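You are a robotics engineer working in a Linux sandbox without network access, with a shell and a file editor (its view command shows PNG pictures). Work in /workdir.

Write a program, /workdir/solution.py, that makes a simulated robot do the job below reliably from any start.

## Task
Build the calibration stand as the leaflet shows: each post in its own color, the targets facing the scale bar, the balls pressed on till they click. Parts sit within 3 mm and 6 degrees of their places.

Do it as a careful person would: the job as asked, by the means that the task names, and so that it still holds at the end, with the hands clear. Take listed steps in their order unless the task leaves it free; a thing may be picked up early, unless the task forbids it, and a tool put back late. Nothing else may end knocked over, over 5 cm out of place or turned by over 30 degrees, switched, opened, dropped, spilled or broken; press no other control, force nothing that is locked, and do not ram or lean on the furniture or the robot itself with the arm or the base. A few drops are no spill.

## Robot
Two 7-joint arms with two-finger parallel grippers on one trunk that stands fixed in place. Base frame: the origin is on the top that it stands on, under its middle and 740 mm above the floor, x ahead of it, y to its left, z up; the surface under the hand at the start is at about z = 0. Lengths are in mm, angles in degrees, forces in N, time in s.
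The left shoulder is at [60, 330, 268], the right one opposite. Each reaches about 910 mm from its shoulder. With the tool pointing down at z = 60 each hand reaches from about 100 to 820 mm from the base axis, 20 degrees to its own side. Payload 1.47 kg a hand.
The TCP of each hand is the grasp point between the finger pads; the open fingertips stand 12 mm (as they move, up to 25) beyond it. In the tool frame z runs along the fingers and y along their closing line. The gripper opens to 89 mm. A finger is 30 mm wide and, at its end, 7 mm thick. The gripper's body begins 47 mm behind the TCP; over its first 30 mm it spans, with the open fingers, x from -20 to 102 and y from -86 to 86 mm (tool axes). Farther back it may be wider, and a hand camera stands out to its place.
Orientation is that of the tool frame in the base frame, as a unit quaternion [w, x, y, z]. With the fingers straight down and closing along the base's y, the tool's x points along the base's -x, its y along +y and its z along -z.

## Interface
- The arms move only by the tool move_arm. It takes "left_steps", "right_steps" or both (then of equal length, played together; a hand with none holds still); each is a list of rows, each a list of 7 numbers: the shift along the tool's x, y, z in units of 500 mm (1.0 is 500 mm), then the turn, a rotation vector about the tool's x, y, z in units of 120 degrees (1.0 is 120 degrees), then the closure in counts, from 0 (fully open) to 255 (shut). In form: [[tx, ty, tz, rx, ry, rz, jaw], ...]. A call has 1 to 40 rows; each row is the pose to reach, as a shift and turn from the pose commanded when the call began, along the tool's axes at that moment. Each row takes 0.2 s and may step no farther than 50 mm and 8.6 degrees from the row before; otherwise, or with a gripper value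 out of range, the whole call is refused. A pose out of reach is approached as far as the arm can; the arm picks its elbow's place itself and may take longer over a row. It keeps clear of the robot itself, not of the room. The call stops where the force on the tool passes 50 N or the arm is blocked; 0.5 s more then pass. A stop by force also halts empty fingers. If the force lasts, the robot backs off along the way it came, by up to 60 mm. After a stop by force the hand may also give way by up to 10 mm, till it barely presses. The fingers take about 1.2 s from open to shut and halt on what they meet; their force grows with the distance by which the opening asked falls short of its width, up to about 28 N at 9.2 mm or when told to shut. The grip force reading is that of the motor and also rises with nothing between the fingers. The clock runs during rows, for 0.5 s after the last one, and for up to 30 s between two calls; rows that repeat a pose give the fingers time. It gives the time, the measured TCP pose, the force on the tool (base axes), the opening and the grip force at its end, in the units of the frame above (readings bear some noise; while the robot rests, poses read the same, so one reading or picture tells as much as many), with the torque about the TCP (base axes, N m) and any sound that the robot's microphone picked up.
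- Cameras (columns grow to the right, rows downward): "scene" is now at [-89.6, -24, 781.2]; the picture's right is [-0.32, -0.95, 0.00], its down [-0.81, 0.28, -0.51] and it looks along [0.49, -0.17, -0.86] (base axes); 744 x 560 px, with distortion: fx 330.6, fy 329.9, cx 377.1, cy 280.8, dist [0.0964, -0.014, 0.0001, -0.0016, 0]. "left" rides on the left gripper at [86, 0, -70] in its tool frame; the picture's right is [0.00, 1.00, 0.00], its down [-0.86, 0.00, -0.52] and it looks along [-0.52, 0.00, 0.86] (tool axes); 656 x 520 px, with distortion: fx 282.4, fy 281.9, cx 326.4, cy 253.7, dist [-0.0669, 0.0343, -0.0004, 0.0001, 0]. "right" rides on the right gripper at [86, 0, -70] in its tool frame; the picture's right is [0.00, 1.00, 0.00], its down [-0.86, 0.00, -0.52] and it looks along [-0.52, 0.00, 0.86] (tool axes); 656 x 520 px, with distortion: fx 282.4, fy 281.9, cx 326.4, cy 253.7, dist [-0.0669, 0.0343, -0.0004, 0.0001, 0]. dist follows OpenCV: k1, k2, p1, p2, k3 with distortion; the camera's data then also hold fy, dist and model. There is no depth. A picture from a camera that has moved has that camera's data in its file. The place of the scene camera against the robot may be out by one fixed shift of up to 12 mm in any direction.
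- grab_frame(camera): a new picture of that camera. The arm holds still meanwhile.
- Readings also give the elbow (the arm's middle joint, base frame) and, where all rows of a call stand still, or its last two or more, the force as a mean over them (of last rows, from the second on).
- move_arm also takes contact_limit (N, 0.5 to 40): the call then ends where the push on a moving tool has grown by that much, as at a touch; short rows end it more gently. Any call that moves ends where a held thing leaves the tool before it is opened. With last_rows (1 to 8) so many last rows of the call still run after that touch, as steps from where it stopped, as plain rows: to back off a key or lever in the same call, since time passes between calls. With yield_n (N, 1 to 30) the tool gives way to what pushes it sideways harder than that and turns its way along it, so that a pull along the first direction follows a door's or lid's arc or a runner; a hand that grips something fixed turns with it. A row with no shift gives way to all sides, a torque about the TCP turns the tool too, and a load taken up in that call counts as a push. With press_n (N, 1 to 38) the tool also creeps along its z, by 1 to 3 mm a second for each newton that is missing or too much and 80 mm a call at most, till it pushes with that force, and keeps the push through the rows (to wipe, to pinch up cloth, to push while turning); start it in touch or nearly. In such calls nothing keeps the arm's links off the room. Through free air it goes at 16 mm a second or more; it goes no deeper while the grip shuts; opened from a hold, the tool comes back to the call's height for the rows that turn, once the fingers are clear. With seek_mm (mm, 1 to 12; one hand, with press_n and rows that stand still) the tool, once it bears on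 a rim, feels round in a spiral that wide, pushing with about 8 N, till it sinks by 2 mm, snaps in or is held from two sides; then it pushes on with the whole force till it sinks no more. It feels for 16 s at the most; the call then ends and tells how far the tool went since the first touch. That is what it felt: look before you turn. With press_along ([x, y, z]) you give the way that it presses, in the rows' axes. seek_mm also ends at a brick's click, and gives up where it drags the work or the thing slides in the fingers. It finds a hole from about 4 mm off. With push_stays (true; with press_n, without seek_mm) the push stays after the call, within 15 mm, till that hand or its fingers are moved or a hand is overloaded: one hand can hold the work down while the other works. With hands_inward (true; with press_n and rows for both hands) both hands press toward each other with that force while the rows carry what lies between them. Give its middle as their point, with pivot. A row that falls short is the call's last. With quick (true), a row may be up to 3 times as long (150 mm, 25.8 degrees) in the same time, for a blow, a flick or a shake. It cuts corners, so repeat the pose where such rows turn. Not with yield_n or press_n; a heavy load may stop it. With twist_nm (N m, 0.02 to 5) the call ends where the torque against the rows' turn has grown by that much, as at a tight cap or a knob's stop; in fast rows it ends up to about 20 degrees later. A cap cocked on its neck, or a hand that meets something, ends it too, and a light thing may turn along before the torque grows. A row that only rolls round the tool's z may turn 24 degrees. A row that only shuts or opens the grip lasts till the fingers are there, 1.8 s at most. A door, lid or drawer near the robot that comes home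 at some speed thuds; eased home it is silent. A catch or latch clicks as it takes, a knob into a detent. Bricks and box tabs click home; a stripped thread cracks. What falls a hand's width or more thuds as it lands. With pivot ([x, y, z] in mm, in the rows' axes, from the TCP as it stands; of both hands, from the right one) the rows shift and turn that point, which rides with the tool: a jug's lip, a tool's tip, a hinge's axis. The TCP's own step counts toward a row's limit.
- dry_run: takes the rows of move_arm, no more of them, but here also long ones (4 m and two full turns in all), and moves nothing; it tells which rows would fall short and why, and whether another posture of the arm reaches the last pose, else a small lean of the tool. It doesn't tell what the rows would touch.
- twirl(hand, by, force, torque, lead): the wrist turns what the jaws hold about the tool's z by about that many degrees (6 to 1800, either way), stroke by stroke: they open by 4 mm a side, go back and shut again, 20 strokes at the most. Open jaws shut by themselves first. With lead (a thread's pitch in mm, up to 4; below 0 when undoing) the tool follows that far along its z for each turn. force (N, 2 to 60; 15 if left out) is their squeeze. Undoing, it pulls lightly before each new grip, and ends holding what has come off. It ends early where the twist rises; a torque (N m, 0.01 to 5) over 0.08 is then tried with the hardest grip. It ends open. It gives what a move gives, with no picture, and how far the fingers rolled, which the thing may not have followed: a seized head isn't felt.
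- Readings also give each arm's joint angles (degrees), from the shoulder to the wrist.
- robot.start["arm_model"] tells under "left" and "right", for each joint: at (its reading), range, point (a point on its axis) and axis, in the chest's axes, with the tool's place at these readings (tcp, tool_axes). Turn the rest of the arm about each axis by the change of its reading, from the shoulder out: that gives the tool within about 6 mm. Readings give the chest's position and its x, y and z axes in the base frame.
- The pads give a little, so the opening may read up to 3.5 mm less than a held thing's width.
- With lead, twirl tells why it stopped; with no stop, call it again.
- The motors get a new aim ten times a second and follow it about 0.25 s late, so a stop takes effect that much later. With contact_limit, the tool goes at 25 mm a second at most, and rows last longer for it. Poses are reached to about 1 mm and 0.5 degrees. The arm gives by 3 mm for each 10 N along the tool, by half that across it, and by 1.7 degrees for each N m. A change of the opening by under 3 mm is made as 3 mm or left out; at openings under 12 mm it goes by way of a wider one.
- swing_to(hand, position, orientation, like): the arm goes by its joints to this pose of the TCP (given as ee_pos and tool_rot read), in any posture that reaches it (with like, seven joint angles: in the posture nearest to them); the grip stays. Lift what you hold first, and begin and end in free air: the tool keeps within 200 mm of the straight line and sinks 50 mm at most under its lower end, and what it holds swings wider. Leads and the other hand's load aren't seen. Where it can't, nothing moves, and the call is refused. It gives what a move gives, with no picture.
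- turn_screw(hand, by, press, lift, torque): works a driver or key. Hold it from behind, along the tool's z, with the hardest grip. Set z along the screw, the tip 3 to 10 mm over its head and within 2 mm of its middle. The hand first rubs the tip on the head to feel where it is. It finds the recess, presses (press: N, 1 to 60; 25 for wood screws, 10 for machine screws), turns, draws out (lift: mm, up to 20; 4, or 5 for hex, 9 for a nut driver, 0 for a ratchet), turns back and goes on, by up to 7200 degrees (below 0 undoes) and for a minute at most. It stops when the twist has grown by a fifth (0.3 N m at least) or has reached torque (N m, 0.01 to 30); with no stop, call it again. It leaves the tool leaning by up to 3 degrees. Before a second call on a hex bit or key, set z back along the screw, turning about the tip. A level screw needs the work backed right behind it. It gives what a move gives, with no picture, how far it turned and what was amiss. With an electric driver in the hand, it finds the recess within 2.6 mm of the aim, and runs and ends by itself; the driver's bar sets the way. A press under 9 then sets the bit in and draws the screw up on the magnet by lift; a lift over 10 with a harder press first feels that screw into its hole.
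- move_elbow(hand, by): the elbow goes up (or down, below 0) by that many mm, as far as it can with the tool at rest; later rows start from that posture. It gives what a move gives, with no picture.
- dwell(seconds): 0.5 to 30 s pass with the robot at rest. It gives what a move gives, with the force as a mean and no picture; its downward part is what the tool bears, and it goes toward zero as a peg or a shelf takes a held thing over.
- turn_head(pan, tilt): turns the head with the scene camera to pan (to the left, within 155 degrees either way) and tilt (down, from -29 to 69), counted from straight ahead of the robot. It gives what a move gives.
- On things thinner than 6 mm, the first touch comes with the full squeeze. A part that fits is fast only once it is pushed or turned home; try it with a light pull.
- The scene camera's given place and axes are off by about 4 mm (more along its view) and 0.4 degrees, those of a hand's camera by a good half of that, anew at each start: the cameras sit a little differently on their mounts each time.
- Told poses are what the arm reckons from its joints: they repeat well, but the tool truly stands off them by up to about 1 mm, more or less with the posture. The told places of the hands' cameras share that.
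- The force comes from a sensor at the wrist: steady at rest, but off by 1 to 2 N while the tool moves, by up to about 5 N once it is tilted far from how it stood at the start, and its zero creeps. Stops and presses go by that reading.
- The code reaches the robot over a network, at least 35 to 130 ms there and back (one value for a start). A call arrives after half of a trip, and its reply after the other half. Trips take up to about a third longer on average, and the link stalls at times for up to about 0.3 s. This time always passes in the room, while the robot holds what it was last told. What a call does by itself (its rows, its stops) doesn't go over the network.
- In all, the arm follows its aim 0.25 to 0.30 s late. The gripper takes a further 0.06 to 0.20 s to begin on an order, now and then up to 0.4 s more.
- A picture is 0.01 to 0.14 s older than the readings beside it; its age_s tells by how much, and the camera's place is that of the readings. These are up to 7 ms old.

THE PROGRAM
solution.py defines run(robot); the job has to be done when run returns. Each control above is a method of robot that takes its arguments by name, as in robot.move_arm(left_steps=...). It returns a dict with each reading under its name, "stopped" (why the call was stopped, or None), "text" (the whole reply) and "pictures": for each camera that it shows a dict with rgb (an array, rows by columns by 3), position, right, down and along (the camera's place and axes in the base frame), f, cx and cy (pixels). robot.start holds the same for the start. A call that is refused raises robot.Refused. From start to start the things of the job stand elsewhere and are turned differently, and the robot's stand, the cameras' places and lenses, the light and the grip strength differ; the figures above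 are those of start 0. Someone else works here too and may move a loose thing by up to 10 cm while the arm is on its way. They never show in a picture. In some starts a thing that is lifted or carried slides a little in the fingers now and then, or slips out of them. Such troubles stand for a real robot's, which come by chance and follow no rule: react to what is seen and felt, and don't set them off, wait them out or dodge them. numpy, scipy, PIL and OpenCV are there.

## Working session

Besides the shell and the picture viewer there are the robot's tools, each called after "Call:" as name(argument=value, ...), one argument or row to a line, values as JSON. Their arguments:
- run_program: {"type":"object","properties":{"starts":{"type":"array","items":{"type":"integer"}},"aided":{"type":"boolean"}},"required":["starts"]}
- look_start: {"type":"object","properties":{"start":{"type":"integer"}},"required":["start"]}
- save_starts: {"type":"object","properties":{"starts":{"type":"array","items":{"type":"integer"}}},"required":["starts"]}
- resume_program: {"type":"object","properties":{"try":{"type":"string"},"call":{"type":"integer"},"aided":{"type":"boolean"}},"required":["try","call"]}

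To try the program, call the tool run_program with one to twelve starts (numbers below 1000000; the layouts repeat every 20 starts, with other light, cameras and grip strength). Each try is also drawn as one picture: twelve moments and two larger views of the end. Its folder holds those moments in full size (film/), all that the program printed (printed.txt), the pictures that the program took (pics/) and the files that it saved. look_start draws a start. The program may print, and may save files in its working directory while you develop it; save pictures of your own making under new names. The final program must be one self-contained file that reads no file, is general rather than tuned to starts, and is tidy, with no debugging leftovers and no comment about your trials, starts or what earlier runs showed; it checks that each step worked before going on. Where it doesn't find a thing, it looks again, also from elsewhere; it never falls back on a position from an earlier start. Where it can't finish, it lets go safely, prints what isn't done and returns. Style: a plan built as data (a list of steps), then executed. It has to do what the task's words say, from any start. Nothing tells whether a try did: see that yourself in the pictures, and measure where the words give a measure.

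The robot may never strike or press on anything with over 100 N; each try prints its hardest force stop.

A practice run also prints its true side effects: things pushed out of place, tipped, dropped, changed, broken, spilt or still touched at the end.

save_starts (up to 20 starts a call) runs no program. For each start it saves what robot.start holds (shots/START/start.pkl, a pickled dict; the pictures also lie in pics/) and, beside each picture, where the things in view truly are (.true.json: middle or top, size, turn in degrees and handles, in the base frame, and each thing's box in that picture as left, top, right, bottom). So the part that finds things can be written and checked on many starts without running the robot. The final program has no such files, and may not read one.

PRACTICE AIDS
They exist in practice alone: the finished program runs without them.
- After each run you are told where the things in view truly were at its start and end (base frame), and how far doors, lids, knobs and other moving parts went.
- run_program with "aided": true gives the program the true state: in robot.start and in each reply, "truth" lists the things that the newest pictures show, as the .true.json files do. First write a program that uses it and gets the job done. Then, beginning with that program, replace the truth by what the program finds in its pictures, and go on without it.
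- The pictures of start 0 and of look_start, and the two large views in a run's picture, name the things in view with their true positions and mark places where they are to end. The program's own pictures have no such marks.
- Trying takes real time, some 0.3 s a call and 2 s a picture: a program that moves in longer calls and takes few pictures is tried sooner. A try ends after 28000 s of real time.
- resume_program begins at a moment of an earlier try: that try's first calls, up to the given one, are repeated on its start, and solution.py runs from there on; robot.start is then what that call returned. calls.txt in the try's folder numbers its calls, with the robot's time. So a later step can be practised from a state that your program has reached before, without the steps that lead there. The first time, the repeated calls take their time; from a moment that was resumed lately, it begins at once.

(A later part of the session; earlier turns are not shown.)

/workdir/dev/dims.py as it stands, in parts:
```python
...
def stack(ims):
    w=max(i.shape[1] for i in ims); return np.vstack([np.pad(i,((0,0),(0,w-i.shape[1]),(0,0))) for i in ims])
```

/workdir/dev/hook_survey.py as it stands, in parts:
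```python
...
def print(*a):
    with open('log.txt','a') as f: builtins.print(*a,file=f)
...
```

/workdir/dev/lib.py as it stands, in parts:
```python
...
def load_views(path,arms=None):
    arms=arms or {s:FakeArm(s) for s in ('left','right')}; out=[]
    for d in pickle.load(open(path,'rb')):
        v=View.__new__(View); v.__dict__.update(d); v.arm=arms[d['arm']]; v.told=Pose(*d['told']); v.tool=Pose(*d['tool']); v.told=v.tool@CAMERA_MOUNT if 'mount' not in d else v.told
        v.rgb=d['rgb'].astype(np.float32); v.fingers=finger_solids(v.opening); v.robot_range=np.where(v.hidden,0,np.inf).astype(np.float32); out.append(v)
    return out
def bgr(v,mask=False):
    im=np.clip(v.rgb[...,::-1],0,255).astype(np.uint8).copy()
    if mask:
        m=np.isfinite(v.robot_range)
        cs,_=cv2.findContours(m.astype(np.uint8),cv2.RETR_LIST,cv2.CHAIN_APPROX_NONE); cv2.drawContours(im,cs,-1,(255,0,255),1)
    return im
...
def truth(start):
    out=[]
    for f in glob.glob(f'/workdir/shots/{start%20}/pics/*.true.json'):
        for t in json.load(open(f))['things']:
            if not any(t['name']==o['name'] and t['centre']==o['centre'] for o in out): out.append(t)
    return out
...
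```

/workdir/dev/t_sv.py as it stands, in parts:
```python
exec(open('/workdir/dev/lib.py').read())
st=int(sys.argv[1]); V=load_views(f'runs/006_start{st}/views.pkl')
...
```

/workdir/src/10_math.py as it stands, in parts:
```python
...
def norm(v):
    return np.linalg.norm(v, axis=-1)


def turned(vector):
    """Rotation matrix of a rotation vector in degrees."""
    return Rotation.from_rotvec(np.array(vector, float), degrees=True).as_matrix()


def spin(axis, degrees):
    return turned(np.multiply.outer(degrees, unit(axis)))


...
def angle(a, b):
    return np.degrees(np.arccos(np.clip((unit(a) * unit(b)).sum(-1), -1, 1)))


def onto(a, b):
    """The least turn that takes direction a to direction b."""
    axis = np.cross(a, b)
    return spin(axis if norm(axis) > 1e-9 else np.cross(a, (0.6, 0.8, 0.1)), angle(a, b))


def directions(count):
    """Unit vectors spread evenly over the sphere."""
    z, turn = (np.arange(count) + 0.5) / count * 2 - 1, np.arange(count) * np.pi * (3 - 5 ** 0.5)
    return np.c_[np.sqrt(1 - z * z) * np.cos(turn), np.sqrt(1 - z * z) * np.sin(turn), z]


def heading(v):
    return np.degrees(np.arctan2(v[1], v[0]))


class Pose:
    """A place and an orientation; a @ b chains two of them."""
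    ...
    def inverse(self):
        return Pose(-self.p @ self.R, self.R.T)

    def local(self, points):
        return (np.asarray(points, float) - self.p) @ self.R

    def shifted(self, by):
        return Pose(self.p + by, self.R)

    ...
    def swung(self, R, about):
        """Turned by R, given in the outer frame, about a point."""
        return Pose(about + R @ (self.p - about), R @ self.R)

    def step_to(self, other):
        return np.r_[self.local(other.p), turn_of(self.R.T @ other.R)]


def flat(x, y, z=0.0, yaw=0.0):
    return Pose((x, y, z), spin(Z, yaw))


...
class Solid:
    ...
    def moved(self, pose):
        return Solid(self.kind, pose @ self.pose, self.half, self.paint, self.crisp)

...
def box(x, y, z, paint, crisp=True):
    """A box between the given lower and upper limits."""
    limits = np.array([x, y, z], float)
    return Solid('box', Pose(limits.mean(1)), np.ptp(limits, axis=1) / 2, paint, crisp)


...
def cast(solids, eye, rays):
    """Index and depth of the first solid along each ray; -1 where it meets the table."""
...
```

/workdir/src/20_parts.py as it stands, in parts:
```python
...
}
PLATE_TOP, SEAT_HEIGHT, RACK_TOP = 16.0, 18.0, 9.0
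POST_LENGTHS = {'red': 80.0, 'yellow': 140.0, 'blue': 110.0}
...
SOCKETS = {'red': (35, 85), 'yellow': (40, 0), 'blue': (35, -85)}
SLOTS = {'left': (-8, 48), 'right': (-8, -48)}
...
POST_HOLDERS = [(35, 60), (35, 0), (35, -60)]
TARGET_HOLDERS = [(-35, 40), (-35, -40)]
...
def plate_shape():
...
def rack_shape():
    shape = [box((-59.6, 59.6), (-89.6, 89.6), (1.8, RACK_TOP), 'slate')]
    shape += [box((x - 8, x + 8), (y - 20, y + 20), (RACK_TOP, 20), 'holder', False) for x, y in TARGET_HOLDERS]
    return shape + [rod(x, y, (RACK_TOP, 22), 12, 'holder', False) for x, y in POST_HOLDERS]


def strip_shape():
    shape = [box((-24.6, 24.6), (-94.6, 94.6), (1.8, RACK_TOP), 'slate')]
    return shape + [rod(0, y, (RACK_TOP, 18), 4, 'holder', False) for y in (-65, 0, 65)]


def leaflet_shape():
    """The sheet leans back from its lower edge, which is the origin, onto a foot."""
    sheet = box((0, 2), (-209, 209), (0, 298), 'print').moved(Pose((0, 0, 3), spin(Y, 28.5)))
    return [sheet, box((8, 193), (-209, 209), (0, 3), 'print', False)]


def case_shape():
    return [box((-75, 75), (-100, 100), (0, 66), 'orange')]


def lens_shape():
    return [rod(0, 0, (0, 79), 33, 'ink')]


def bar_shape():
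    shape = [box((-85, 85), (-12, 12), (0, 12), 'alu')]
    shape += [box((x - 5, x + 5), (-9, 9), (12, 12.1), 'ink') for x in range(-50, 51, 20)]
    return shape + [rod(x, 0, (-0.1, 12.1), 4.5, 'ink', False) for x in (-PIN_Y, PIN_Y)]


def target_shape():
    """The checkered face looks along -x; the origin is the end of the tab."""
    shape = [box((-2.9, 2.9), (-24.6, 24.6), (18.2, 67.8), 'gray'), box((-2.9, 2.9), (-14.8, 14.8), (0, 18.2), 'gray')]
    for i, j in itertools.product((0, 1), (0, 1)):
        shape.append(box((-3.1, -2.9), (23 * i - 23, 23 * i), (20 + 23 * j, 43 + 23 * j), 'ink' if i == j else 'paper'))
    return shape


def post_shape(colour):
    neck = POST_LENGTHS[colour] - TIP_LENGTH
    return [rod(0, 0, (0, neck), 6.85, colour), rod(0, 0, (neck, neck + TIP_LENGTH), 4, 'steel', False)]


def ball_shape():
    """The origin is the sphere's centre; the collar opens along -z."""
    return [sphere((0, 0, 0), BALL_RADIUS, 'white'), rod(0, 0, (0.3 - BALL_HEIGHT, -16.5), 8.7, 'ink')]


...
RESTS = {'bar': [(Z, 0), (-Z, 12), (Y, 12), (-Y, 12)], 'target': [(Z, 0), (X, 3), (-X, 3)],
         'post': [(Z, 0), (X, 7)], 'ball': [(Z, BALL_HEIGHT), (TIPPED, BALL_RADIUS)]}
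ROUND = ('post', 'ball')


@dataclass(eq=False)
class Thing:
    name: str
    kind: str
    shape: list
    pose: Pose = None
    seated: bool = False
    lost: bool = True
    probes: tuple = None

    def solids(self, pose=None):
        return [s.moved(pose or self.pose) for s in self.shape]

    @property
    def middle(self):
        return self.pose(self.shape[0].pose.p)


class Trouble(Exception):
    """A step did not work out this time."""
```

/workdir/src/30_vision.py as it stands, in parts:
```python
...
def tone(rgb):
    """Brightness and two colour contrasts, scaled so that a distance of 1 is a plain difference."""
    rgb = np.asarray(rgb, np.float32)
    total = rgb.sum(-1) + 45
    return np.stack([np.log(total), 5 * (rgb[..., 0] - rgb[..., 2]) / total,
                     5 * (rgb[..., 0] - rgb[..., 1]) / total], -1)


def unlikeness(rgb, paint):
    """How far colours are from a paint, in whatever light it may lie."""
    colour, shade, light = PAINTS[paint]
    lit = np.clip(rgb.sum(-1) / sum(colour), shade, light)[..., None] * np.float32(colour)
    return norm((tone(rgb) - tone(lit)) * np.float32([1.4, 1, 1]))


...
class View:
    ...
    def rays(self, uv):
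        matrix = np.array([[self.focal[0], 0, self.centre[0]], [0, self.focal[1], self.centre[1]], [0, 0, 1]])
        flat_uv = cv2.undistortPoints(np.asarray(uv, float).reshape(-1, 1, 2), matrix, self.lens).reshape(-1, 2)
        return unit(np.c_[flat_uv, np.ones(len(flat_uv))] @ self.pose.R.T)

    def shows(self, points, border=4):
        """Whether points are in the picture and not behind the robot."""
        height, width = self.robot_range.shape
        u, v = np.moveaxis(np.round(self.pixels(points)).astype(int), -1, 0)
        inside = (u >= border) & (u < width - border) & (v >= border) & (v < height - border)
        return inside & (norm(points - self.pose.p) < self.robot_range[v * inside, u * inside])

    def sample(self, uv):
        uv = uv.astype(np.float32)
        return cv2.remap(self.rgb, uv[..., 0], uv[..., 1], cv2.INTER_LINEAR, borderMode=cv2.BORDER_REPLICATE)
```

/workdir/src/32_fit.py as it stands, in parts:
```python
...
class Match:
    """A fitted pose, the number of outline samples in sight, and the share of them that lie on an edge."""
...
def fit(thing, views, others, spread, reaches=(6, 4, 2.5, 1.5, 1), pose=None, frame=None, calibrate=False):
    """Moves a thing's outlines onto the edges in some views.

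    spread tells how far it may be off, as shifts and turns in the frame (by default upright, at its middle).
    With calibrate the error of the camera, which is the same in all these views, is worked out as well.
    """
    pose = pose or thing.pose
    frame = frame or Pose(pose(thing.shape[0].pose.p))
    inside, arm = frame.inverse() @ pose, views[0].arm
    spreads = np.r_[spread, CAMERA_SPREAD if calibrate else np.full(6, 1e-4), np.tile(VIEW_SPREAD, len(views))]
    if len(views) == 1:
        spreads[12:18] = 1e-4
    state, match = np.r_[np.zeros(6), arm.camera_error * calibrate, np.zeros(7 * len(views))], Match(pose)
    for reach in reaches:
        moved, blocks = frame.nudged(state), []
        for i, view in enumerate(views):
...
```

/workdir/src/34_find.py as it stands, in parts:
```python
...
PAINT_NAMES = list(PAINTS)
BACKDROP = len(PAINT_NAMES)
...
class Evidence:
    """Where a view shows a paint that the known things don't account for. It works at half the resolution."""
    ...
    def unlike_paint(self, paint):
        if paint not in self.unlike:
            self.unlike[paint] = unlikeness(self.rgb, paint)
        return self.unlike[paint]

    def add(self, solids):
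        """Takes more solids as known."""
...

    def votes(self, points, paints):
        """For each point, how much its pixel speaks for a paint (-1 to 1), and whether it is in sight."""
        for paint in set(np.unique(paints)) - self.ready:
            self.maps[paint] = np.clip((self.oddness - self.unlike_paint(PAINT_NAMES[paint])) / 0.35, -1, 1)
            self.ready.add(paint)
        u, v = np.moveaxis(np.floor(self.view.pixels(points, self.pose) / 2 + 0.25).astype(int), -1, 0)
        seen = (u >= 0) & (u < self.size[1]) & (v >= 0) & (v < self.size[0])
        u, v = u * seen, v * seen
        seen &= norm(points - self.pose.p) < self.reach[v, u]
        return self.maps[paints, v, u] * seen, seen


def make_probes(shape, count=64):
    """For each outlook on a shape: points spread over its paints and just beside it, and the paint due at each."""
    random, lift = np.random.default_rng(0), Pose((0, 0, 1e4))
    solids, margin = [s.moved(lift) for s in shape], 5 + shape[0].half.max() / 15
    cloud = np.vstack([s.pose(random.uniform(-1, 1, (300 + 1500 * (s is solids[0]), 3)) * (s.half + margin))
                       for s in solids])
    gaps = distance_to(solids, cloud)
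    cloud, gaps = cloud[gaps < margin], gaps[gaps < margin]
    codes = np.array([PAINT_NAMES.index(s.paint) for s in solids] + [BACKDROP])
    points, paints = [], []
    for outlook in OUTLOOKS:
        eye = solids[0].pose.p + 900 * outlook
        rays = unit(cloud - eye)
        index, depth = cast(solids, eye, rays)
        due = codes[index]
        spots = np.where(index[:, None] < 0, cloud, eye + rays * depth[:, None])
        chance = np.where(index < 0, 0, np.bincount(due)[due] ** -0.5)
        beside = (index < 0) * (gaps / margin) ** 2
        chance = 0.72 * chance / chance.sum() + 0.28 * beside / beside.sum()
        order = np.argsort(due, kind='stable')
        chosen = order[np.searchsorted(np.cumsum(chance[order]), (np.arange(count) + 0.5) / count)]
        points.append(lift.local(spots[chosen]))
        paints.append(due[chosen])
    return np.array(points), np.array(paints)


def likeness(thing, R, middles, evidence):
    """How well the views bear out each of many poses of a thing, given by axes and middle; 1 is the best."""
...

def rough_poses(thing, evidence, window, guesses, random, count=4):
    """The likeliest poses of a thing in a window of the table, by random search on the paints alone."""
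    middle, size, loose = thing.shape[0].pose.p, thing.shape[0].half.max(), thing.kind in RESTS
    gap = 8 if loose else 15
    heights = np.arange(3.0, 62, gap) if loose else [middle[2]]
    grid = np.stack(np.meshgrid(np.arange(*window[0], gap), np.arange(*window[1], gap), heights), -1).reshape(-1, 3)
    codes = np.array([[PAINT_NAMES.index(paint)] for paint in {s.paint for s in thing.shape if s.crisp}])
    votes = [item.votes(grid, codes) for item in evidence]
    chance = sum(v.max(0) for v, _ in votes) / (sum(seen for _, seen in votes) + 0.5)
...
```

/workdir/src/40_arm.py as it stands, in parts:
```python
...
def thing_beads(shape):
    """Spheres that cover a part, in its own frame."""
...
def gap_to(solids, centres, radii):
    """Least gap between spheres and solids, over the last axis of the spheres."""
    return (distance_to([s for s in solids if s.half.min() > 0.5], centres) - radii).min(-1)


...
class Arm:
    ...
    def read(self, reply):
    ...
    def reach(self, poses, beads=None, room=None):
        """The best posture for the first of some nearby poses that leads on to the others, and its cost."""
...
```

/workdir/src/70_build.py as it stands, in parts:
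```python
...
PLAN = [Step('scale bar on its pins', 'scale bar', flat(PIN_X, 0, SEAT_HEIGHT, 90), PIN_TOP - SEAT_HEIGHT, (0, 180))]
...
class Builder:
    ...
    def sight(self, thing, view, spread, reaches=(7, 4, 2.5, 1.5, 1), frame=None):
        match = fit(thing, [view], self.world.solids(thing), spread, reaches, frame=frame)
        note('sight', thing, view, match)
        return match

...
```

View /workdir/v/a.png

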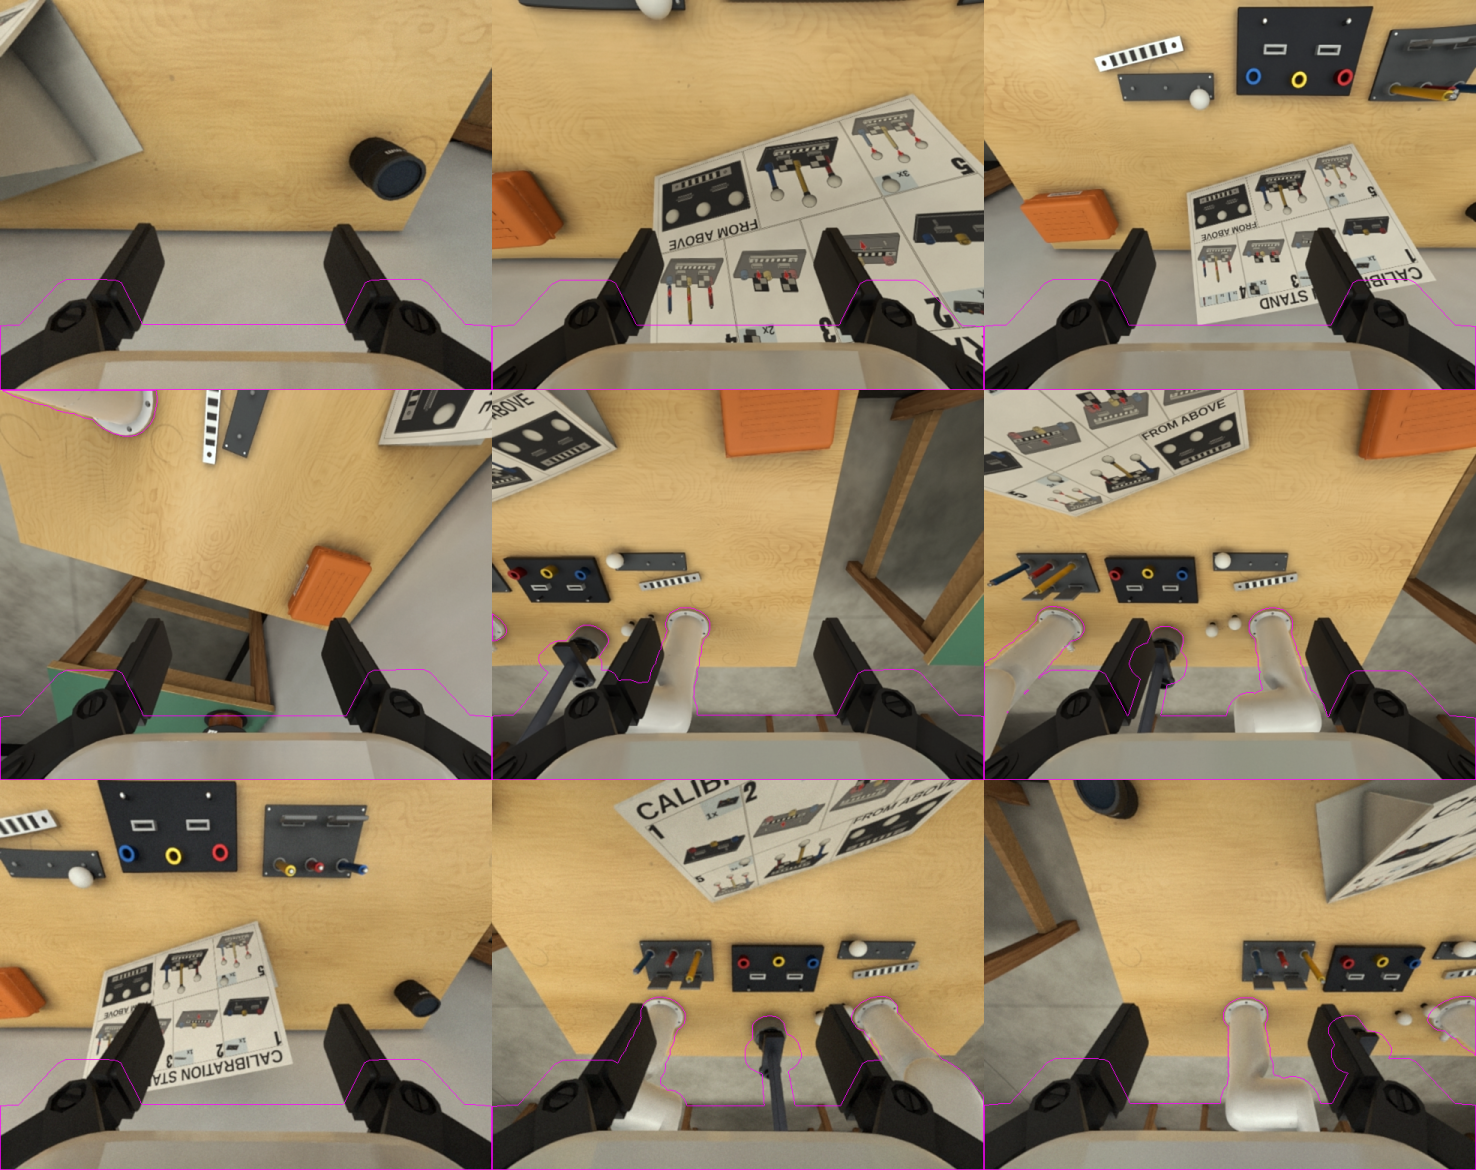

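```bash
cd /workdir && python3 - <<'EOF'
import re
p='src/20_parts.py'; s=open(p).read()
s=s.replace('''ROUND = ('post', 'ball')
''','''ROUND = ('post', 'ball')
# Turns after which a part looks much the same.
LOOKALIKES = {'bar': [spin(X, roll) for roll in (0, 90, 180, 270)], 'post': [EYE, spin(X, 180)],
              'target': [spin(X, roll) @ spin(Z, yaw) for roll in (0, 90, 180, 270) for yaw in (0, 180)],
              'ball': [EYE] + [onto(Z, way) for way in directions(60)]}
''')
s=s.replace('''    @property
    def middle(self):
        return self.pose(self.shape[0].pose.p)
''','''    @property
    def core(self):
        """The middle of its main solid, in its own frame."""
        return self.shape[0].pose.p

    @property
    def middle(self):
        return self.pose(self.core)
''')
open(p,'w').write(s)
p='src/32_fit.py'; s=open(p).read()
s=s.replace("pose(thing.shape[0].pose.p)","pose(thing.core)")
open(p,'w').write(s)
p='src/34_find.py'; s=open(p).read()
a=s.index("    def votes(self"); b=s.index("def make_probes")
s=s[:a]+'''    def vote_maps(self, paints):
        """For each paint and pixel, how much the pixel speaks for the paint, from -1 to 1."""
        for paint in set(np.unique(paints)) - self.ready:
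            self.maps[paint] = np.clip((self.oddness - self.unlike_paint(PAINT_NAMES[paint])) / 0.35, -1, 1)
            self.ready.add(paint)
        return self.maps

    def votes(self, points, paints):
        """For each point, its pixel's vote for a paint, and whether it is in sight."""
        u, v = np.moveaxis(np.floor(self.view.pixels(points, self.pose) / 2 + 0.25).astype(int), -1, 0)
        seen = (u >= 0) & (u < self.size[1]) & (v >= 0) & (v < self.size[0])
        u, v = u * seen, v * seen
        seen &= norm(points - self.pose.p) < self.reach[v, u]
        return self.vote_maps(paints)[paints, v, u] * seen, seen

    def gain(self, solids):
        """The sum of the votes of all pixels that some solids would cover, and their number."""
        way = solids[0].pose.p - self.pose.p
        radius = max(norm(s.pose.p - solids[0].pose.p) + norm(s.half) for s in solids)
        near = np.flatnonzero(self.rays @ way > np.sqrt(max(way @ way - radius ** 2, 0)))
        index, depth = cast(solids, self.pose.p, self.rays[near])
        seen = (index >= 0) & (depth < self.reach.ravel()[near])
        paints = np.array([PAINT_NAMES.index(s.paint) for s in solids])[index[seen]]
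        return np.array([self.vote_maps(paints).reshape(BACKDROP + 1, -1)[paints, near[seen]].sum(), seen.sum()])


def find_table(views):
    """The table top: the box round the largest patch that looks like wood in most views."""
    xs, ys = np.arange(-400, 1300, 10.0), np.arange(-1300, 1300, 10.0)
    grid = np.stack(np.meshgrid(xs, ys, [0.0], indexing='ij'), -1)[:, :, 0]
    votes = sum(view.shows(grid) * np.where(unlikeness(view.sample(view.pixels(grid)), 'wood') < 0.3, 1, -0.7)
                for view in views)
    _, labels = cv2.connectedComponents(cv2.morphologyEx((votes > 0).astype(np.uint8), cv2.MORPH_OPEN, np.ones((3, 3))))
    patch = labels == 1 + np.bincount(labels.ravel(), minlength=2)[1:].argmax()
    limits = [axis[counts >= 0.25 * counts.max()][[0, -1]] for axis, counts in ((xs, patch.sum(1)), (ys, patch.sum(0)))]
    return box(*limits, (-40, 0), 'wood')


'''+s[b:]
s=s.replace("thing.shape[0].pose.p","thing.core")
a=s.index("def rough_poses")
s=s[:a]+'''def rough_poses(thing, evidence, window, random, count=4):
    """The likeliest poses of a thing in a window of the table, by random search on the paints alone."""
    size, loose = thing.shape[0].half.max(), thing.kind in RESTS
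    gap = 8 if loose else 15
    heights = np.arange(3.0, 62, gap) if loose else [thing.core[2]]
    grid = np.stack(np.meshgrid(np.arange(*window[0], gap), np.arange(*window[1], gap), heights), -1).reshape(-1, 3)
    codes = np.array([[PAINT_NAMES.index(paint)] for paint in sorted({s.paint for s in thing.shape if s.crisp})])
    votes = [item.votes(grid, codes) for item in evidence]
    chance = sum(v.max(0) for v, _ in votes) / (sum(seen for _, seen in votes) + 0.5)
    chance = np.maximum(chance - 0.1, 1e-4) ** 3
    tilts = np.array([onto(up, Z) for up, _ in RESTS.get(thing.kind, [(Z, 0)])])
    middles = grid[random.choice(len(grid), 3000, p=chance / chance.sum())]
    R = spin(Z, random.uniform(0, 360, 3000)) @ tilts[random.integers(len(tilts), size=3000)]
    scores = likeness(thing, R, middles, evidence)

    def leaders(count):
        chosen = []
        for i in np.argsort(-scores):
            near = norm(middles[chosen] - middles[i]) < 0.5 * size + 10
            if len(chosen) == count:
                break
            if not (near & (np.abs(R[chosen] - R[i]).max((1, 2)) < 0.5)).any() and near.sum() < count / 4:
                chosen.append(i)
        return R[chosen], middles[chosen], scores[chosen]

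    for kept, scale in zip((60, 60, 40, 40, 30, 20, 20, 15, 12, 12), np.geomspace(1, 0.12, 10)):
        R, middles, scores = leaders(kept)
        broods = (len(scores), 1000 // len(scores))
        width = scale * random.uniform(0.1, 1, (*broods, 1))
        shifts = random.normal(size=(*broods, 3)) * width * (6 + 0.25 * size) * [1, 1, 0.4 * loose]
        turns = random.normal(size=(*broods, 3)) * width * (30 + 600 / size) * [0.6 * loose, 0.6 * loose, 1]
        shifts[:, 0] = turns[:, 0] = 0
        R, middles = turned(turns.reshape(-1, 3)).reshape(*broods, 3, 3) @ R[:, None], middles[:, None] + shifts
        middles[..., 2] = np.maximum(middles[..., 2], heights[0])
        scores = likeness(thing, R.reshape(-1, 3, 3), middles.reshape(-1, 3), evidence).reshape(broods)
        best = np.arange(len(scores)), scores.argmax(1)
        R, middles, scores = R[best], middles[best], scores[best]
    return [Pose(at - axes @ thing.core, axes) for axes, at, score in zip(*leaders(count))
            if score > 0.5 * scores.max() > 0.05]


def best_views(views, point, count=6):
    """The nearest of the views that show a point."""
    return sorted((v for v in views if v.shows(point, 15)), key=lambda v: norm(v.pose.p - point))[:count]
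'''
open(p,'w').write(s)
EOF
cat > src/50_world.py <<'EOF'


# ---------------------------------------------------------------- what stands where

FLOOR = box((-2000, 2000), (-2000, 2000), (-100, 0), 'wood')
UNSEEN = box((230, 800), (-900, 900), (0, 275), 'wood')
# How far a thing may be off (shifts, then turns) when it rests on something level, and when it may lie anyhow.
LEVEL, ANYHOW = (6, 6, 0.3, 0.2, 0.2, 8), (6, 6, 6, 10, 10, 10)


class World:
    """The things on the table, as last seen."""

    def __init__(self):
        self.leaflet, self.plate, self.rack, self.strip, *others = self.fixtures = [
            Thing(name, name, shape) for name, shape in (
                ('leaflet', leaflet_shape()), ('plate', plate_shape()), ('rack', rack_shape()),
                ('peg strip', strip_shape()), ('case', case_shape()), ('lens', lens_shape()))]
        self.parts = [Thing('scale bar', 'bar', bar_shape())] + [Thing('ball', 'ball', ball_shape()) for _ in SOCKETS]
        self.parts += [Thing(f'{colour} post', 'post', post_shape(colour)) for colour in SOCKETS]
        self.parts += [Thing('target', 'target', target_shape()) for _ in SLOTS]
        self.things = self.fixtures + self.parts
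        self.table, self.unseen = box((-50, 750), (-900, 900), (-40, 0), 'wood'), [UNSEEN]
        self.random = np.random.default_rng(0)

    def solids(self, skip=None):
        return [s for t in self.things if t is not skip and not t.lost for s in t.solids()]

    def room(self, skip=None):
        """All that an arm has to keep clear of; a wall is taken to stand behind the table."""
        wall = box(self.table.pose.p[0] + self.table.half[0] + np.array([20, 200]), (-2000, 2000), (0, 2000), 'wood')
        return [FLOOR, wall] + self.unseen + self.solids(skip)

    def floor_under(self, point):
        """The height of the table, or of the board that lies on it there."""
        for board, top in ((self.plate, SEAT_HEIGHT), (self.rack, RACK_TOP), (self.strip, RACK_TOP)):
            if not board.lost and (np.abs(board.pose.local(point))[:2] < board.shape[0].half[:2]).all():
                return top
        return 0.0

    def rests(self, thing, pose):
        """The ways in which a thing can lie still about where it is, the nearest first."""
        middle, poses = pose(thing.core), []
        for up, height in RESTS.get(thing.kind, [(Z, 0)]):
            if thing.kind in ROUND:
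                up = spin(Z, heading(pose.R[2])) @ up
            rest = pose.swung(onto(pose.R @ up, Z), middle)
            poses.append(rest.shifted((height + self.floor_under(middle) * (thing.kind in RESTS) - rest.p[2]) * Z))
        return sorted(poses, key=lambda rest: norm(pose.step_to(rest) / [1, 1, 1, 4, 4, 4]))

    def slots_for(self, thing):
        """The holders and seats in which a thing may stand."""
        poses = [] if self.plate.lost else [self.plate.pose @ step.seat for step in PLAN if step.part == thing.name]
        holders = [] if self.rack.lost else {'post': POST_HOLDERS, 'target': TARGET_HOLDERS}.get(thing.kind, [])
        return poses + [self.rack.pose @ flat(x, y, RACK_TOP) for x, y in holders]

    def move_plate(self, pose):
        change = pose @ self.plate.pose.inverse()
        for thing in [self.plate] + [p for p in self.parts if p.seated]:
            thing.pose = change @ thing.pose

    def locate(self, thing, evidence, window):
        """The pose of a thing that accounts best for what is odd in the views, or None."""
        def gain(pose):
            return sum(item.gain(thing.solids(pose)) for item in evidence)

        def merit(pose):
            return gain(pose)[0] * (1 if min(pose(c)[2] - r for *c, r in beads) > -4 else 0.5)

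        def refine(pose, spread):
            views = best_views([item.view for item in evidence], pose(thing.core))
            return fit(thing, views, others, spread, pose=pose) if views else Match(pose)

        others, beads, found = self.solids(thing), thing_beads(thing.shape), []
        guesses = rough_poses(thing, evidence, window, self.random) + self.slots_for(thing)
        for guess in sorted(guesses, key=lambda pose: -gain(pose)[0])[:3]:
            if gain(guess)[0] <= 0:
                break
            spread = ANYHOW if thing.kind in RESTS else LEVEL
            guess = max(guess, refine(guess, spread).pose, key=merit)
            variants = [guess @ Pose(thing.core - R @ thing.core, R) for R in LOOKALIKES.get(thing.kind, [EYE, spin(Z, 180)])]
            free = refine(max(variants, key=merit), spread)
            level = refine(max((self.rests(thing, pose)[0] for pose in variants + [free.pose]), key=merit), LEVEL)
            found += [(merit(free.pose), free), (1.06 * merit(level.pose), level)]
        for _, match in sorted(found, key=lambda entry: -entry[0]):
            votes, pixels = gain(match.pose)
            note('  candidate', thing, match, round(_), round(votes / (pixels + 1), 2), int(pixels))
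            if match.share > 0.4 and votes > 0.25 * pixels + 15:
                return match.pose
        return None

    def find(self, things, views, around=None, radius=0.0):
        """Seeks things in some views, on the whole table or round a point; tells whether all were found."""
        window = self.table.pose.p[:2, None] + np.outer(self.table.half[:2], (-1, 1))
        if around is not None:
            window = around[:2, None] + np.array([-radius, radius])
        for thing in things:
            thing.lost = True
        evidence = [Evidence(view, self.solids(), self.table) for view in views]
        for thing in things:
            pose = self.locate(thing, evidence, window)
            if pose:
                thing.pose, thing.lost = pose, False
                for item in evidence:
                    item.add(thing.solids())
        return not any(thing.lost for thing in things)
EOF
cat >> dev/lib.py <<'EOF'
def show(a):
    if isinstance(a,Pose): return f'{a.p.round(1)} z{a.R[:,2]} yaw{heading(a.R[:,0]):.1f}'
    if isinstance(a,Match): return f'{show(a.pose)} seen {a.seen} share {a.share:.2f}'
    if isinstance(a,Thing): return f'{a.name}'
    return str(a)
VERBOSE=False
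def note(*a):
    if VERBOSE: print(*[show(x) for x in a])
def true_pose(t):
    c=np.array(t['centre'],float); n=t['name']
    if 'plate' in n: return 'plate',flat(c[0],c[1])
    if n=='leaflet': return n,flat(c[0],c[1],0,t['yaw']+90)@flat(-97,0)
    if n=='scale bar': return n,flat(c[0],c[1],c[2]-6,t['yaw'])
    if 'post' in n: return n,flat(c[0],c[1],t['foot_top_z'][0])
    if 'target' in n: return 'target',flat(c[0],c[1],t['foot_top_z'][0],t['yaw']+90)
    if 'ball' in n: return 'ball',flat(c[0],c[1],c[2]+5)
EOF
cat > dev/t_find1.py <<'EOF'
exec(open('/workdir/dev/lib.py').read())
VERBOSE='-v' in sys.argv
for st in [int(a) for a in sys.argv[1:] if a!='-v']:
    V=load_views(glob.glob(f'runs/00[56]_start{st}/views.pkl')[0])[2:]
    T=[true_pose(t) for t in truth(st)]; w=World(); t0=time.time()
    w.table=find_table(V); ok=w.find(w.things,V)
    print(st,'table',w.table.pose.p[:2]-w.table.half[:2],w.table.pose.p[:2]+w.table.half[:2],'t',round(time.time()-t0),end=' | ')
    for th in w.things:
        if th.lost: print(th.name,'LOST',end='; '); continue
        c=[p for n,p in T if n==th.name]
        if not c: print(th.name,th.pose.p[:2].round()-w.plate.pose.p[:2].round(),round(heading(th.pose.R[:,0])),end='; '); continue
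        p=min(c,key=lambda p:norm(p.p-th.pose.p)); e=norm(p.p-th.pose.p); a=angle(p.R[:,2],th.pose.R[:,2]) if th.kind in ROUND else norm(p.step_to(th.pose)[3:])
        if th.kind=='bar': a=min(a,norm((p@flat(0,0,0,180)).step_to(th.pose)[3:]))
        print(th.name[:6],f'{e:.0f}/{a:.0f}',end='; ')
    print()
EOF
python3 dev/t_find1.py 17 -v
```

```text
  candidate leaflet [463.  -41.1   0.4] z[0. 0. 1.] yaw18.7 seen 1036 share 0.65 49404 0.93 49872
  candidate plate [227.2  -1.1  -0.2] z[-0.  0.  1.] yaw0.0 seen 1527 share 0.77 12526 0.68 17275
  candidate rack [243.4 254.6  -0.2] z[ 0. -0.  1.] yaw179.9 seen 547 share 0.65 6946 0.67 9845
  candidate peg strip [ 281.5 -254.9   -0.1] z[ 0. -0.  1.] yaw-0.0 seen 472 share 0.82 3364 0.59 5344
  candidate case [ 603.4 -557.3    0. ] z[ 0. -0.  1.] yaw-174.8 seen 264 share 0.53 9345 0.78 11346
  candidate lens [589.8 583.9  -0.1] z[ 0. -0.  1.] yaw-93.8 seen 56 share 1.00 728 0.46 1481
  candidate scale bar [ 224.  -300.5   11.9] z[-0.  0. -1.] yaw-78.9 seen 407 share 0.88 1501 0.54 2641
  candidate ball [ 300.  -186.4   38. ] z[-0.  0.  1.] yaw-41.3 seen 139 share 0.69 625 0.74 796
  candidate ball [  65.8 -153.2   30. ] z[0.64 0.36 0.68] yaw137.9 seen 51 share 0.80 74 0.49 152
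  candidate ball [ 100.6 -217.1   36.5] z[0.44 0.4  0.8 ] yaw-10.5 seen 34 share 0.88 58 0.41 140
  candidate yellow post [281.5 193.3   9. ] z[-0.  0.  1.] yaw6.8 seen 309 share 0.75 214 0.27 747
  candidate target [590.1 188.1 102.3] z[ 0.01  0.07 -1.  ] yaw-161.0 seen 80 share 0.49 185 0.8 231
  candidate target [  -8.9 -305.4   37.3] z[-0.1  -0.87 -0.48] yaw-67.5 seen 0 share 0.00 37 0.78 47
  candidate target [ 645.5 -202.2   23. ] z[-0.94 -0.33  0.1 ] yaw-70.8 seen 44 share 0.70 36 0.97 36
17 table [-140. -690.] [740. 700.] t 33 | Traceback (most recent call last):
  File "/workdir/dev/t_find1.py", line 10, in <module>
    c=[p for n,p in T if n==th.name]
             ^^^
TypeError: cannot unpack non-iterable NoneType object
```

```bash
cd /workdir && python3 - <<'EOF'
p='src/20_parts.py'; s=open(p).read()
s=s.replace('''    """The sheet leans back from its lower edge, which is the origin, onto a foot."""
    sheet = box((0, 2), (-209, 209), (0, 298), 'print').moved(Pose((0, 0, 3), spin(Y, 28.5)))
    return [sheet, box((8, 193), (-209, 209), (0, 3), 'print', False)]
''','''    """The sheet leans back from its lower edge, which is the origin, onto a prop."""
    sheet = box((0, 2), (-209, 209), (0, 298), 'print').moved(Pose((0, 0, 3), spin(Y, 28.5)))
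    prop = box((-2, 0), (-200, 200), (0, 260), 'print', False).moved(Pose((193, 0, 0), spin(Y, -11)))
    return [sheet, prop, box((8, 193), (-209, 209), (0, 3), 'print', False)]
''')
open(p,'w').write(s)
p='src/50_world.py'; s=open(p).read()
s=s.replace("""        return poses + [self.rack.pose @ flat(x, y, RACK_TOP) for x, y in holders]""","""        return poses + [self.rack.pose @ flat(0, 0, 0, yaw) @ flat(x, y, RACK_TOP) for x, y in holders for yaw in (0, 180)]""")
s=s.replace("""            return gain(pose)[0] * (1 if min(pose(c)[2] - r for *c, r in beads) > -4 else 0.5)
""","""            centres = pose(beads[:, :3])
            borne = (centres[:, 2] - beads[:, 3]).min() > -4 and gap_to(others + [FLOOR], centres, beads[:, 3]) < 4
            return gain(pose)[0] * (1 if borne else 0.5)
""")
open(p,'w').write(s)
p='src/34_find.py'; s=open(p).read()
s=s.replace("0.25 * counts.max()","0.4 * counts.max()")
open(p,'w').write(s)
p='dev/t_find1.py'; s=open(p).read()
s=s.replace("T=[true_pose(t) for t in truth(st)];","T=[true_pose(t) for t in truth(st) if true_pose(t)];")
s=s.replace("ok=w.find(w.things,V)","""w.find(w.fixtures,V)
    for side in ('right','left'):
        m=fit(w.plate,[v for v in V if v.arm.side==side],w.solids(w.plate),(3,3,.01,.01,.01,1),calibrate=True); note('cal',m,[v for v in V if v.arm.side==side][0].arm.camera_error)
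    w.plate.pose=m.pose; w.find(w.parts,V)""")
open(p,'w').write(s)
EOF
python3 dev/t_find1.py 17 -v | tail -n +7 | cut -c1-330
```

```text
cal [225.2   0.   -0.2] z[-0.  0.  1.] yaw0.0 seen 742 share 0.91 [-0.53 -0.13 -3.57 -0.05  0.12  0.06]
cal [227.2  -0.5  -0.2] z[-0.  0.  1.] yaw-0.1 seen 783 share 0.70 [-0.54  0.13  1.22 -0.13 -0.08 -0.01]
  candidate scale bar [ 222.5 -300.    11.8] z[-0. -0. -1.] yaw101.1 seen 407 share 0.91 1708 0.61 2622
  candidate ball [ 300.3 -186.5   38. ] z[-0.  0.  1.] yaw-76.2 seen 136 share 0.85 670 0.81 783
  candidate ball [  63.6 -151.5   29. ] z[0. 0. 1.] yaw-172.2 seen 77 share 0.90 81 0.39 196
  candidate ball [  92.7 -219.    29. ] z[-0.  0.  1.] yaw136.4 seen 36 share 1.00 42 0.28 142
  candidate ball [  94.  -218.8   31.2] z[0.68 0.5  0.54] yaw134.1 seen 26 share 0.92 28 0.45 123
  candidate yellow post [280.1 195.1   9. ] z[-0.  0.  1.] yaw-6.7 seen 296 share 0.83 266 0.34 734
  candidate target [212.7 215.    6.9] z[0.01 0.02 1.  ] yaw0.2 seen 177 share 0.63 145 0.23 627
  candidate target [213.7 215.9   8.9] z[0. 0. 1.] yaw0.1 seen 185 share 0.68 142 0.21 644
  candidate target [213.9 296.1   8.9] z[-0. -0.  1.] yaw0.7 seen 141 share 0.80 113 0.2 537
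  candidate target [214.2 294.5   6.1] z[-0.02  0.03  1.  ] yaw1.6 seen 126 share 0.74 103 0.19 549
  candidate target [ -39.2 -355.1    7.5] z[0.62 0.7  0.36] yaw-83.7 seen 9 share 0.78 24 0.73 32
  candidate target [209.8 215.9   6.2] z[0.04 0.   1.  ] yaw0.3 seen 176 share 0.65 169 0.29 581
17 table [-140. -690.] [740. 690.] t 35 | leafle 2/1; plate 2/0; rack [ 22. 255.] 180; peg strip [  55. -255.] 0; case [ 376. -557.] -175; lens [363. 584.] -93; scale  12/180; ball 1/0; ball 1/0; ball 2/58; red post LOST; yellow 0/0; blue post LOST; target 622/124; target 3/3; 
```

```bash
cd /workdir && cat > dev/t_x.py <<'EOF'
exec(open('/workdir/dev/lib.py').read())
st=int(sys.argv[1])
V=load_views(glob.glob(f'runs/00[56]_start{st}/views.pkl')[0])[2:]
T=[true_pose(t) for t in truth(st) if true_pose(t)]; w=World(); w.table=find_table(V)
for th in w.things:
    c=[p for n,p in T if n==th.name]
    if c: th.pose=c[0]; T=[x for x in T if x[1] is not c[0]]
w.rack.pose=w.plate.pose@flat(20,255); w.strip.pose=w.plate.pose@flat(55,-255)
for th in w.fixtures[:4]: th.lost=False
for side in ('right','left'):
    m=fit(w.plate,[v for v in V if v.arm.side==side],w.solids(w.plate),(.1,.1,.01,.01,.01,.1),calibrate=True)
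ims=[]
for v in V:
    e=Evidence(v,w.solids(),w.table)
    for th in w.parts[4:]+w.parts[:1]:
        print(th.name[:4],e.gain(th.solids()).round(),end=' ')
    print()
    c=v.pixels(w.rack.pose((0,0,50))).astype(int)
    if v.shows(w.rack.pose((0,0,50))):
        lo=np.clip(c-80,0,[490,360])//2*2
        a=cv2.resize(bgr(v)[lo[1]:lo[1]+160,lo[0]:lo[0]+160],None,fx=2.4,fy=2.4)
        m=e.vote_maps(np.array([PAINT_NAMES.index(k) for k in('blue','gray','red')]))[[PAINT_NAMES.index(k) for k in('blue','gray','red')]].transpose(1,2,0)
        b=cv2.resize(np.clip(m[lo[1]//2:lo[1]//2+80,lo[0]//2:lo[0]//2+80]*255,0,255).astype(np.uint8),a.shape[:2],interpolation=0)
        ims.append(np.vstack([a,b]))
cv2.imwrite('v/a.png',grid(ims,4))
EOF
python3 dev/t_x.py 17
```

```text
red  [-95. 145.] yell [145. 275.] blue [-15.  99.] targ [ 2. 46.] targ [ 21. 166.] scal [522. 639.] 
red  [0. 0.] yell [0. 0.] blue [0. 0.] targ [0. 0.] targ [0. 0.] scal [382. 464.] 
red  [0. 0.] yell [0. 0.] blue [0. 0.] targ [0. 0.] targ [0. 0.] scal [135. 271.] 
red  [-1. 76.] yell [ 77. 147.] blue [-30. 132.] targ [ -3. 126.] targ [ 53. 119.] scal [126. 282.] 
red  [-44.  61.] yell [-34.  81.] blue [-20. 121.] targ [ 33. 133.] targ [ 15. 125.] scal [322. 543.] 
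red  [-11.  51.] yell [41. 96.] blue [-33.  82.] targ [ 45. 129.] targ [ 19. 129.] scal [ 73. 289.] 
red  [-15.  48.] yell [ 46. 107.] blue [-55.  67.] targ [ 60. 124.] targ [ 52. 125.] scal [ 15. 146.] 
```

View /workdir/v/a.png

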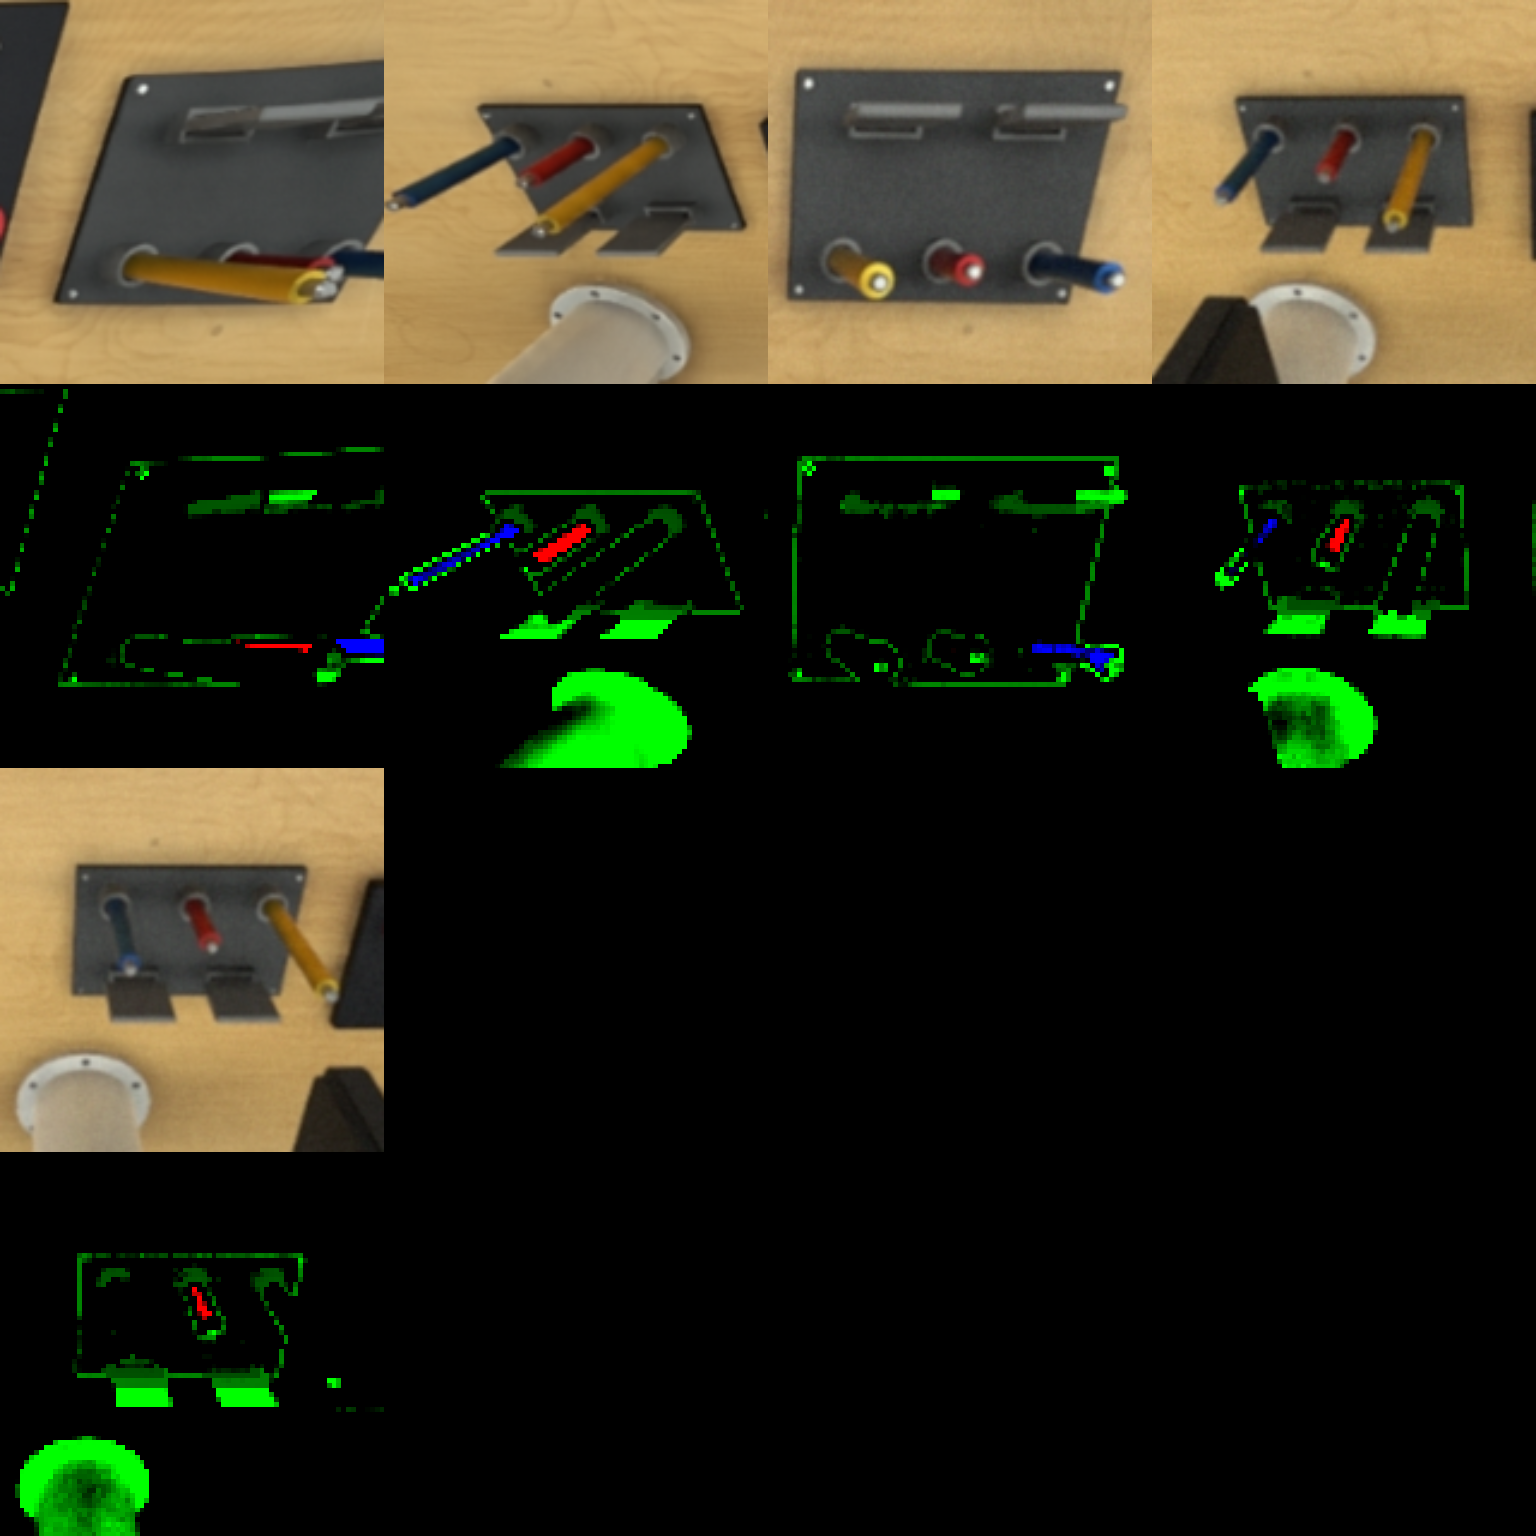

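```bash
cd /workdir && python3 - <<'EOF'
p='src/20_parts.py'; s=open(p).read()
s=s.replace('''PLATE_TOP, SEAT_HEIGHT''','''# Gloss and blur can make a strong colour this much paler.
FADING = {'red': 0.3, 'blue': 0.3, 'yellow': 0.65}
PLATE_TOP, SEAT_HEIGHT''',1)
open(p,'w').write(s)
p='src/30_vision.py'; s=open(p).read()
s=s.replace('''    lit = np.clip(rgb.sum(-1) / sum(colour), shade, light)[..., None] * np.float32(colour)
    return norm((tone(rgb) - tone(lit)) * np.float32([1.4, 1, 1]))
''','''    seen, due = tone(rgb), tone(np.clip(rgb.sum(-1) / sum(colour), shade, light)[..., None] * np.float32(colour))
    if paint in FADING:
        strength = (seen * due)[..., 1:].sum(-1) / (due * due)[..., 1:].sum(-1)
        due[..., 1:] *= np.clip(strength, FADING[paint], 1.2)[..., None]
    return norm((seen - due) * np.float32([1.4, 1, 1]))
''')
open(p,'w').write(s)
EOF
python3 dev/t_x.py 17; python3 dev/t_x.py 3;  python3 dev/t_x.py 10
```

```text
red  [ 14. 145.] yell [205. 275.] blue [19. 99.] targ [ 2. 46.] targ [ 21. 166.] scal [522. 639.] 
red  [0. 0.] yell [0. 0.] blue [0. 0.] targ [0. 0.] targ [0. 0.] scal [382. 464.] 
red  [0. 0.] yell [0. 0.] blue [0. 0.] targ [0. 0.] targ [0. 0.] scal [135. 271.] 
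red  [50. 76.] yell [109. 147.] blue [ 49. 132.] targ [ -3. 126.] targ [ 53. 119.] scal [126. 282.] 
red  [43. 61.] yell [19. 81.] blue [ 53. 121.] targ [ 33. 133.] targ [ 15. 125.] scal [322. 543.] 
red  [30. 51.] yell [67. 96.] blue [32. 82.] targ [ 45. 129.] targ [ 19. 129.] scal [ 73. 289.] 
red  [34. 48.] yell [ 77. 107.] blue [14. 67.] targ [ 60. 124.] targ [ 52. 125.] scal [ 15. 146.] 
red  [48. 72.] yell [ 83. 127.] blue [ 72. 123.] targ [ 44. 117.] targ [ 33. 113.] scal [263. 640.] 
red  [0. 0.] yell [0. 0.] blue [0. 0.] targ [0. 0.] targ [0. 0.] scal [315. 435.] 
red  [0. 0.] yell [41. 61.] blue [0. 0.] targ [0. 0.] targ [ 36. 132.] scal [144. 207.] 
red  [53. 75.] yell [ 94. 138.] blue [ 73. 130.] targ [ 26. 134.] targ [ 52. 118.] scal [108. 229.] 
red  [29. 46.] yell [ 55. 100.] blue [38. 64.] targ [ 14. 103.] targ [ 23. 105.] scal [0. 0.] 
red  [27. 43.] yell [50. 84.] blue [-4. 62.] targ [ 55. 120.] targ [ 55. 127.] scal [ 46. 293.] 
red  [49. 69.] yell [125. 173.] blue [43. 93.] targ [ 55. 123.] targ [ 40. 129.] scal [0. 0.] 
red  [ 73. 121.] yell [166. 228.] blue [ 59. 143.] targ [ 2. 67.] targ [  5. 104.] scal [185. 228.] 
red  [0. 0.] yell [0. 0.] blue [0. 0.] targ [0. 0.] targ [0. 0.] scal [0. 0.] 
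red  [0. 0.] yell [0. 0.] blue [0. 0.] targ [0. 0.] targ [0. 0.] scal [ 79. 225.] 
red  [63. 94.] yell [130. 176.] blue [ 45. 110.] targ [ 21. 151.] targ [ 40. 142.] scal [115. 194.] 
red  [32. 56.] yell [41. 85.] blue [ 46. 102.] targ [ 1. 85.] targ [ 0. 66.] scal [119. 256.] 
red  [29. 51.] yell [60. 96.] blue [37. 89.] targ [ 54. 133.] targ [ 53. 133.] scal [ 74. 140.] 
red  [28. 48.] yell [ 78. 109.] blue [-2. 64.] targ [ 53. 129.] targ [ 51. 122.] scal [ 38. 225.] 
```

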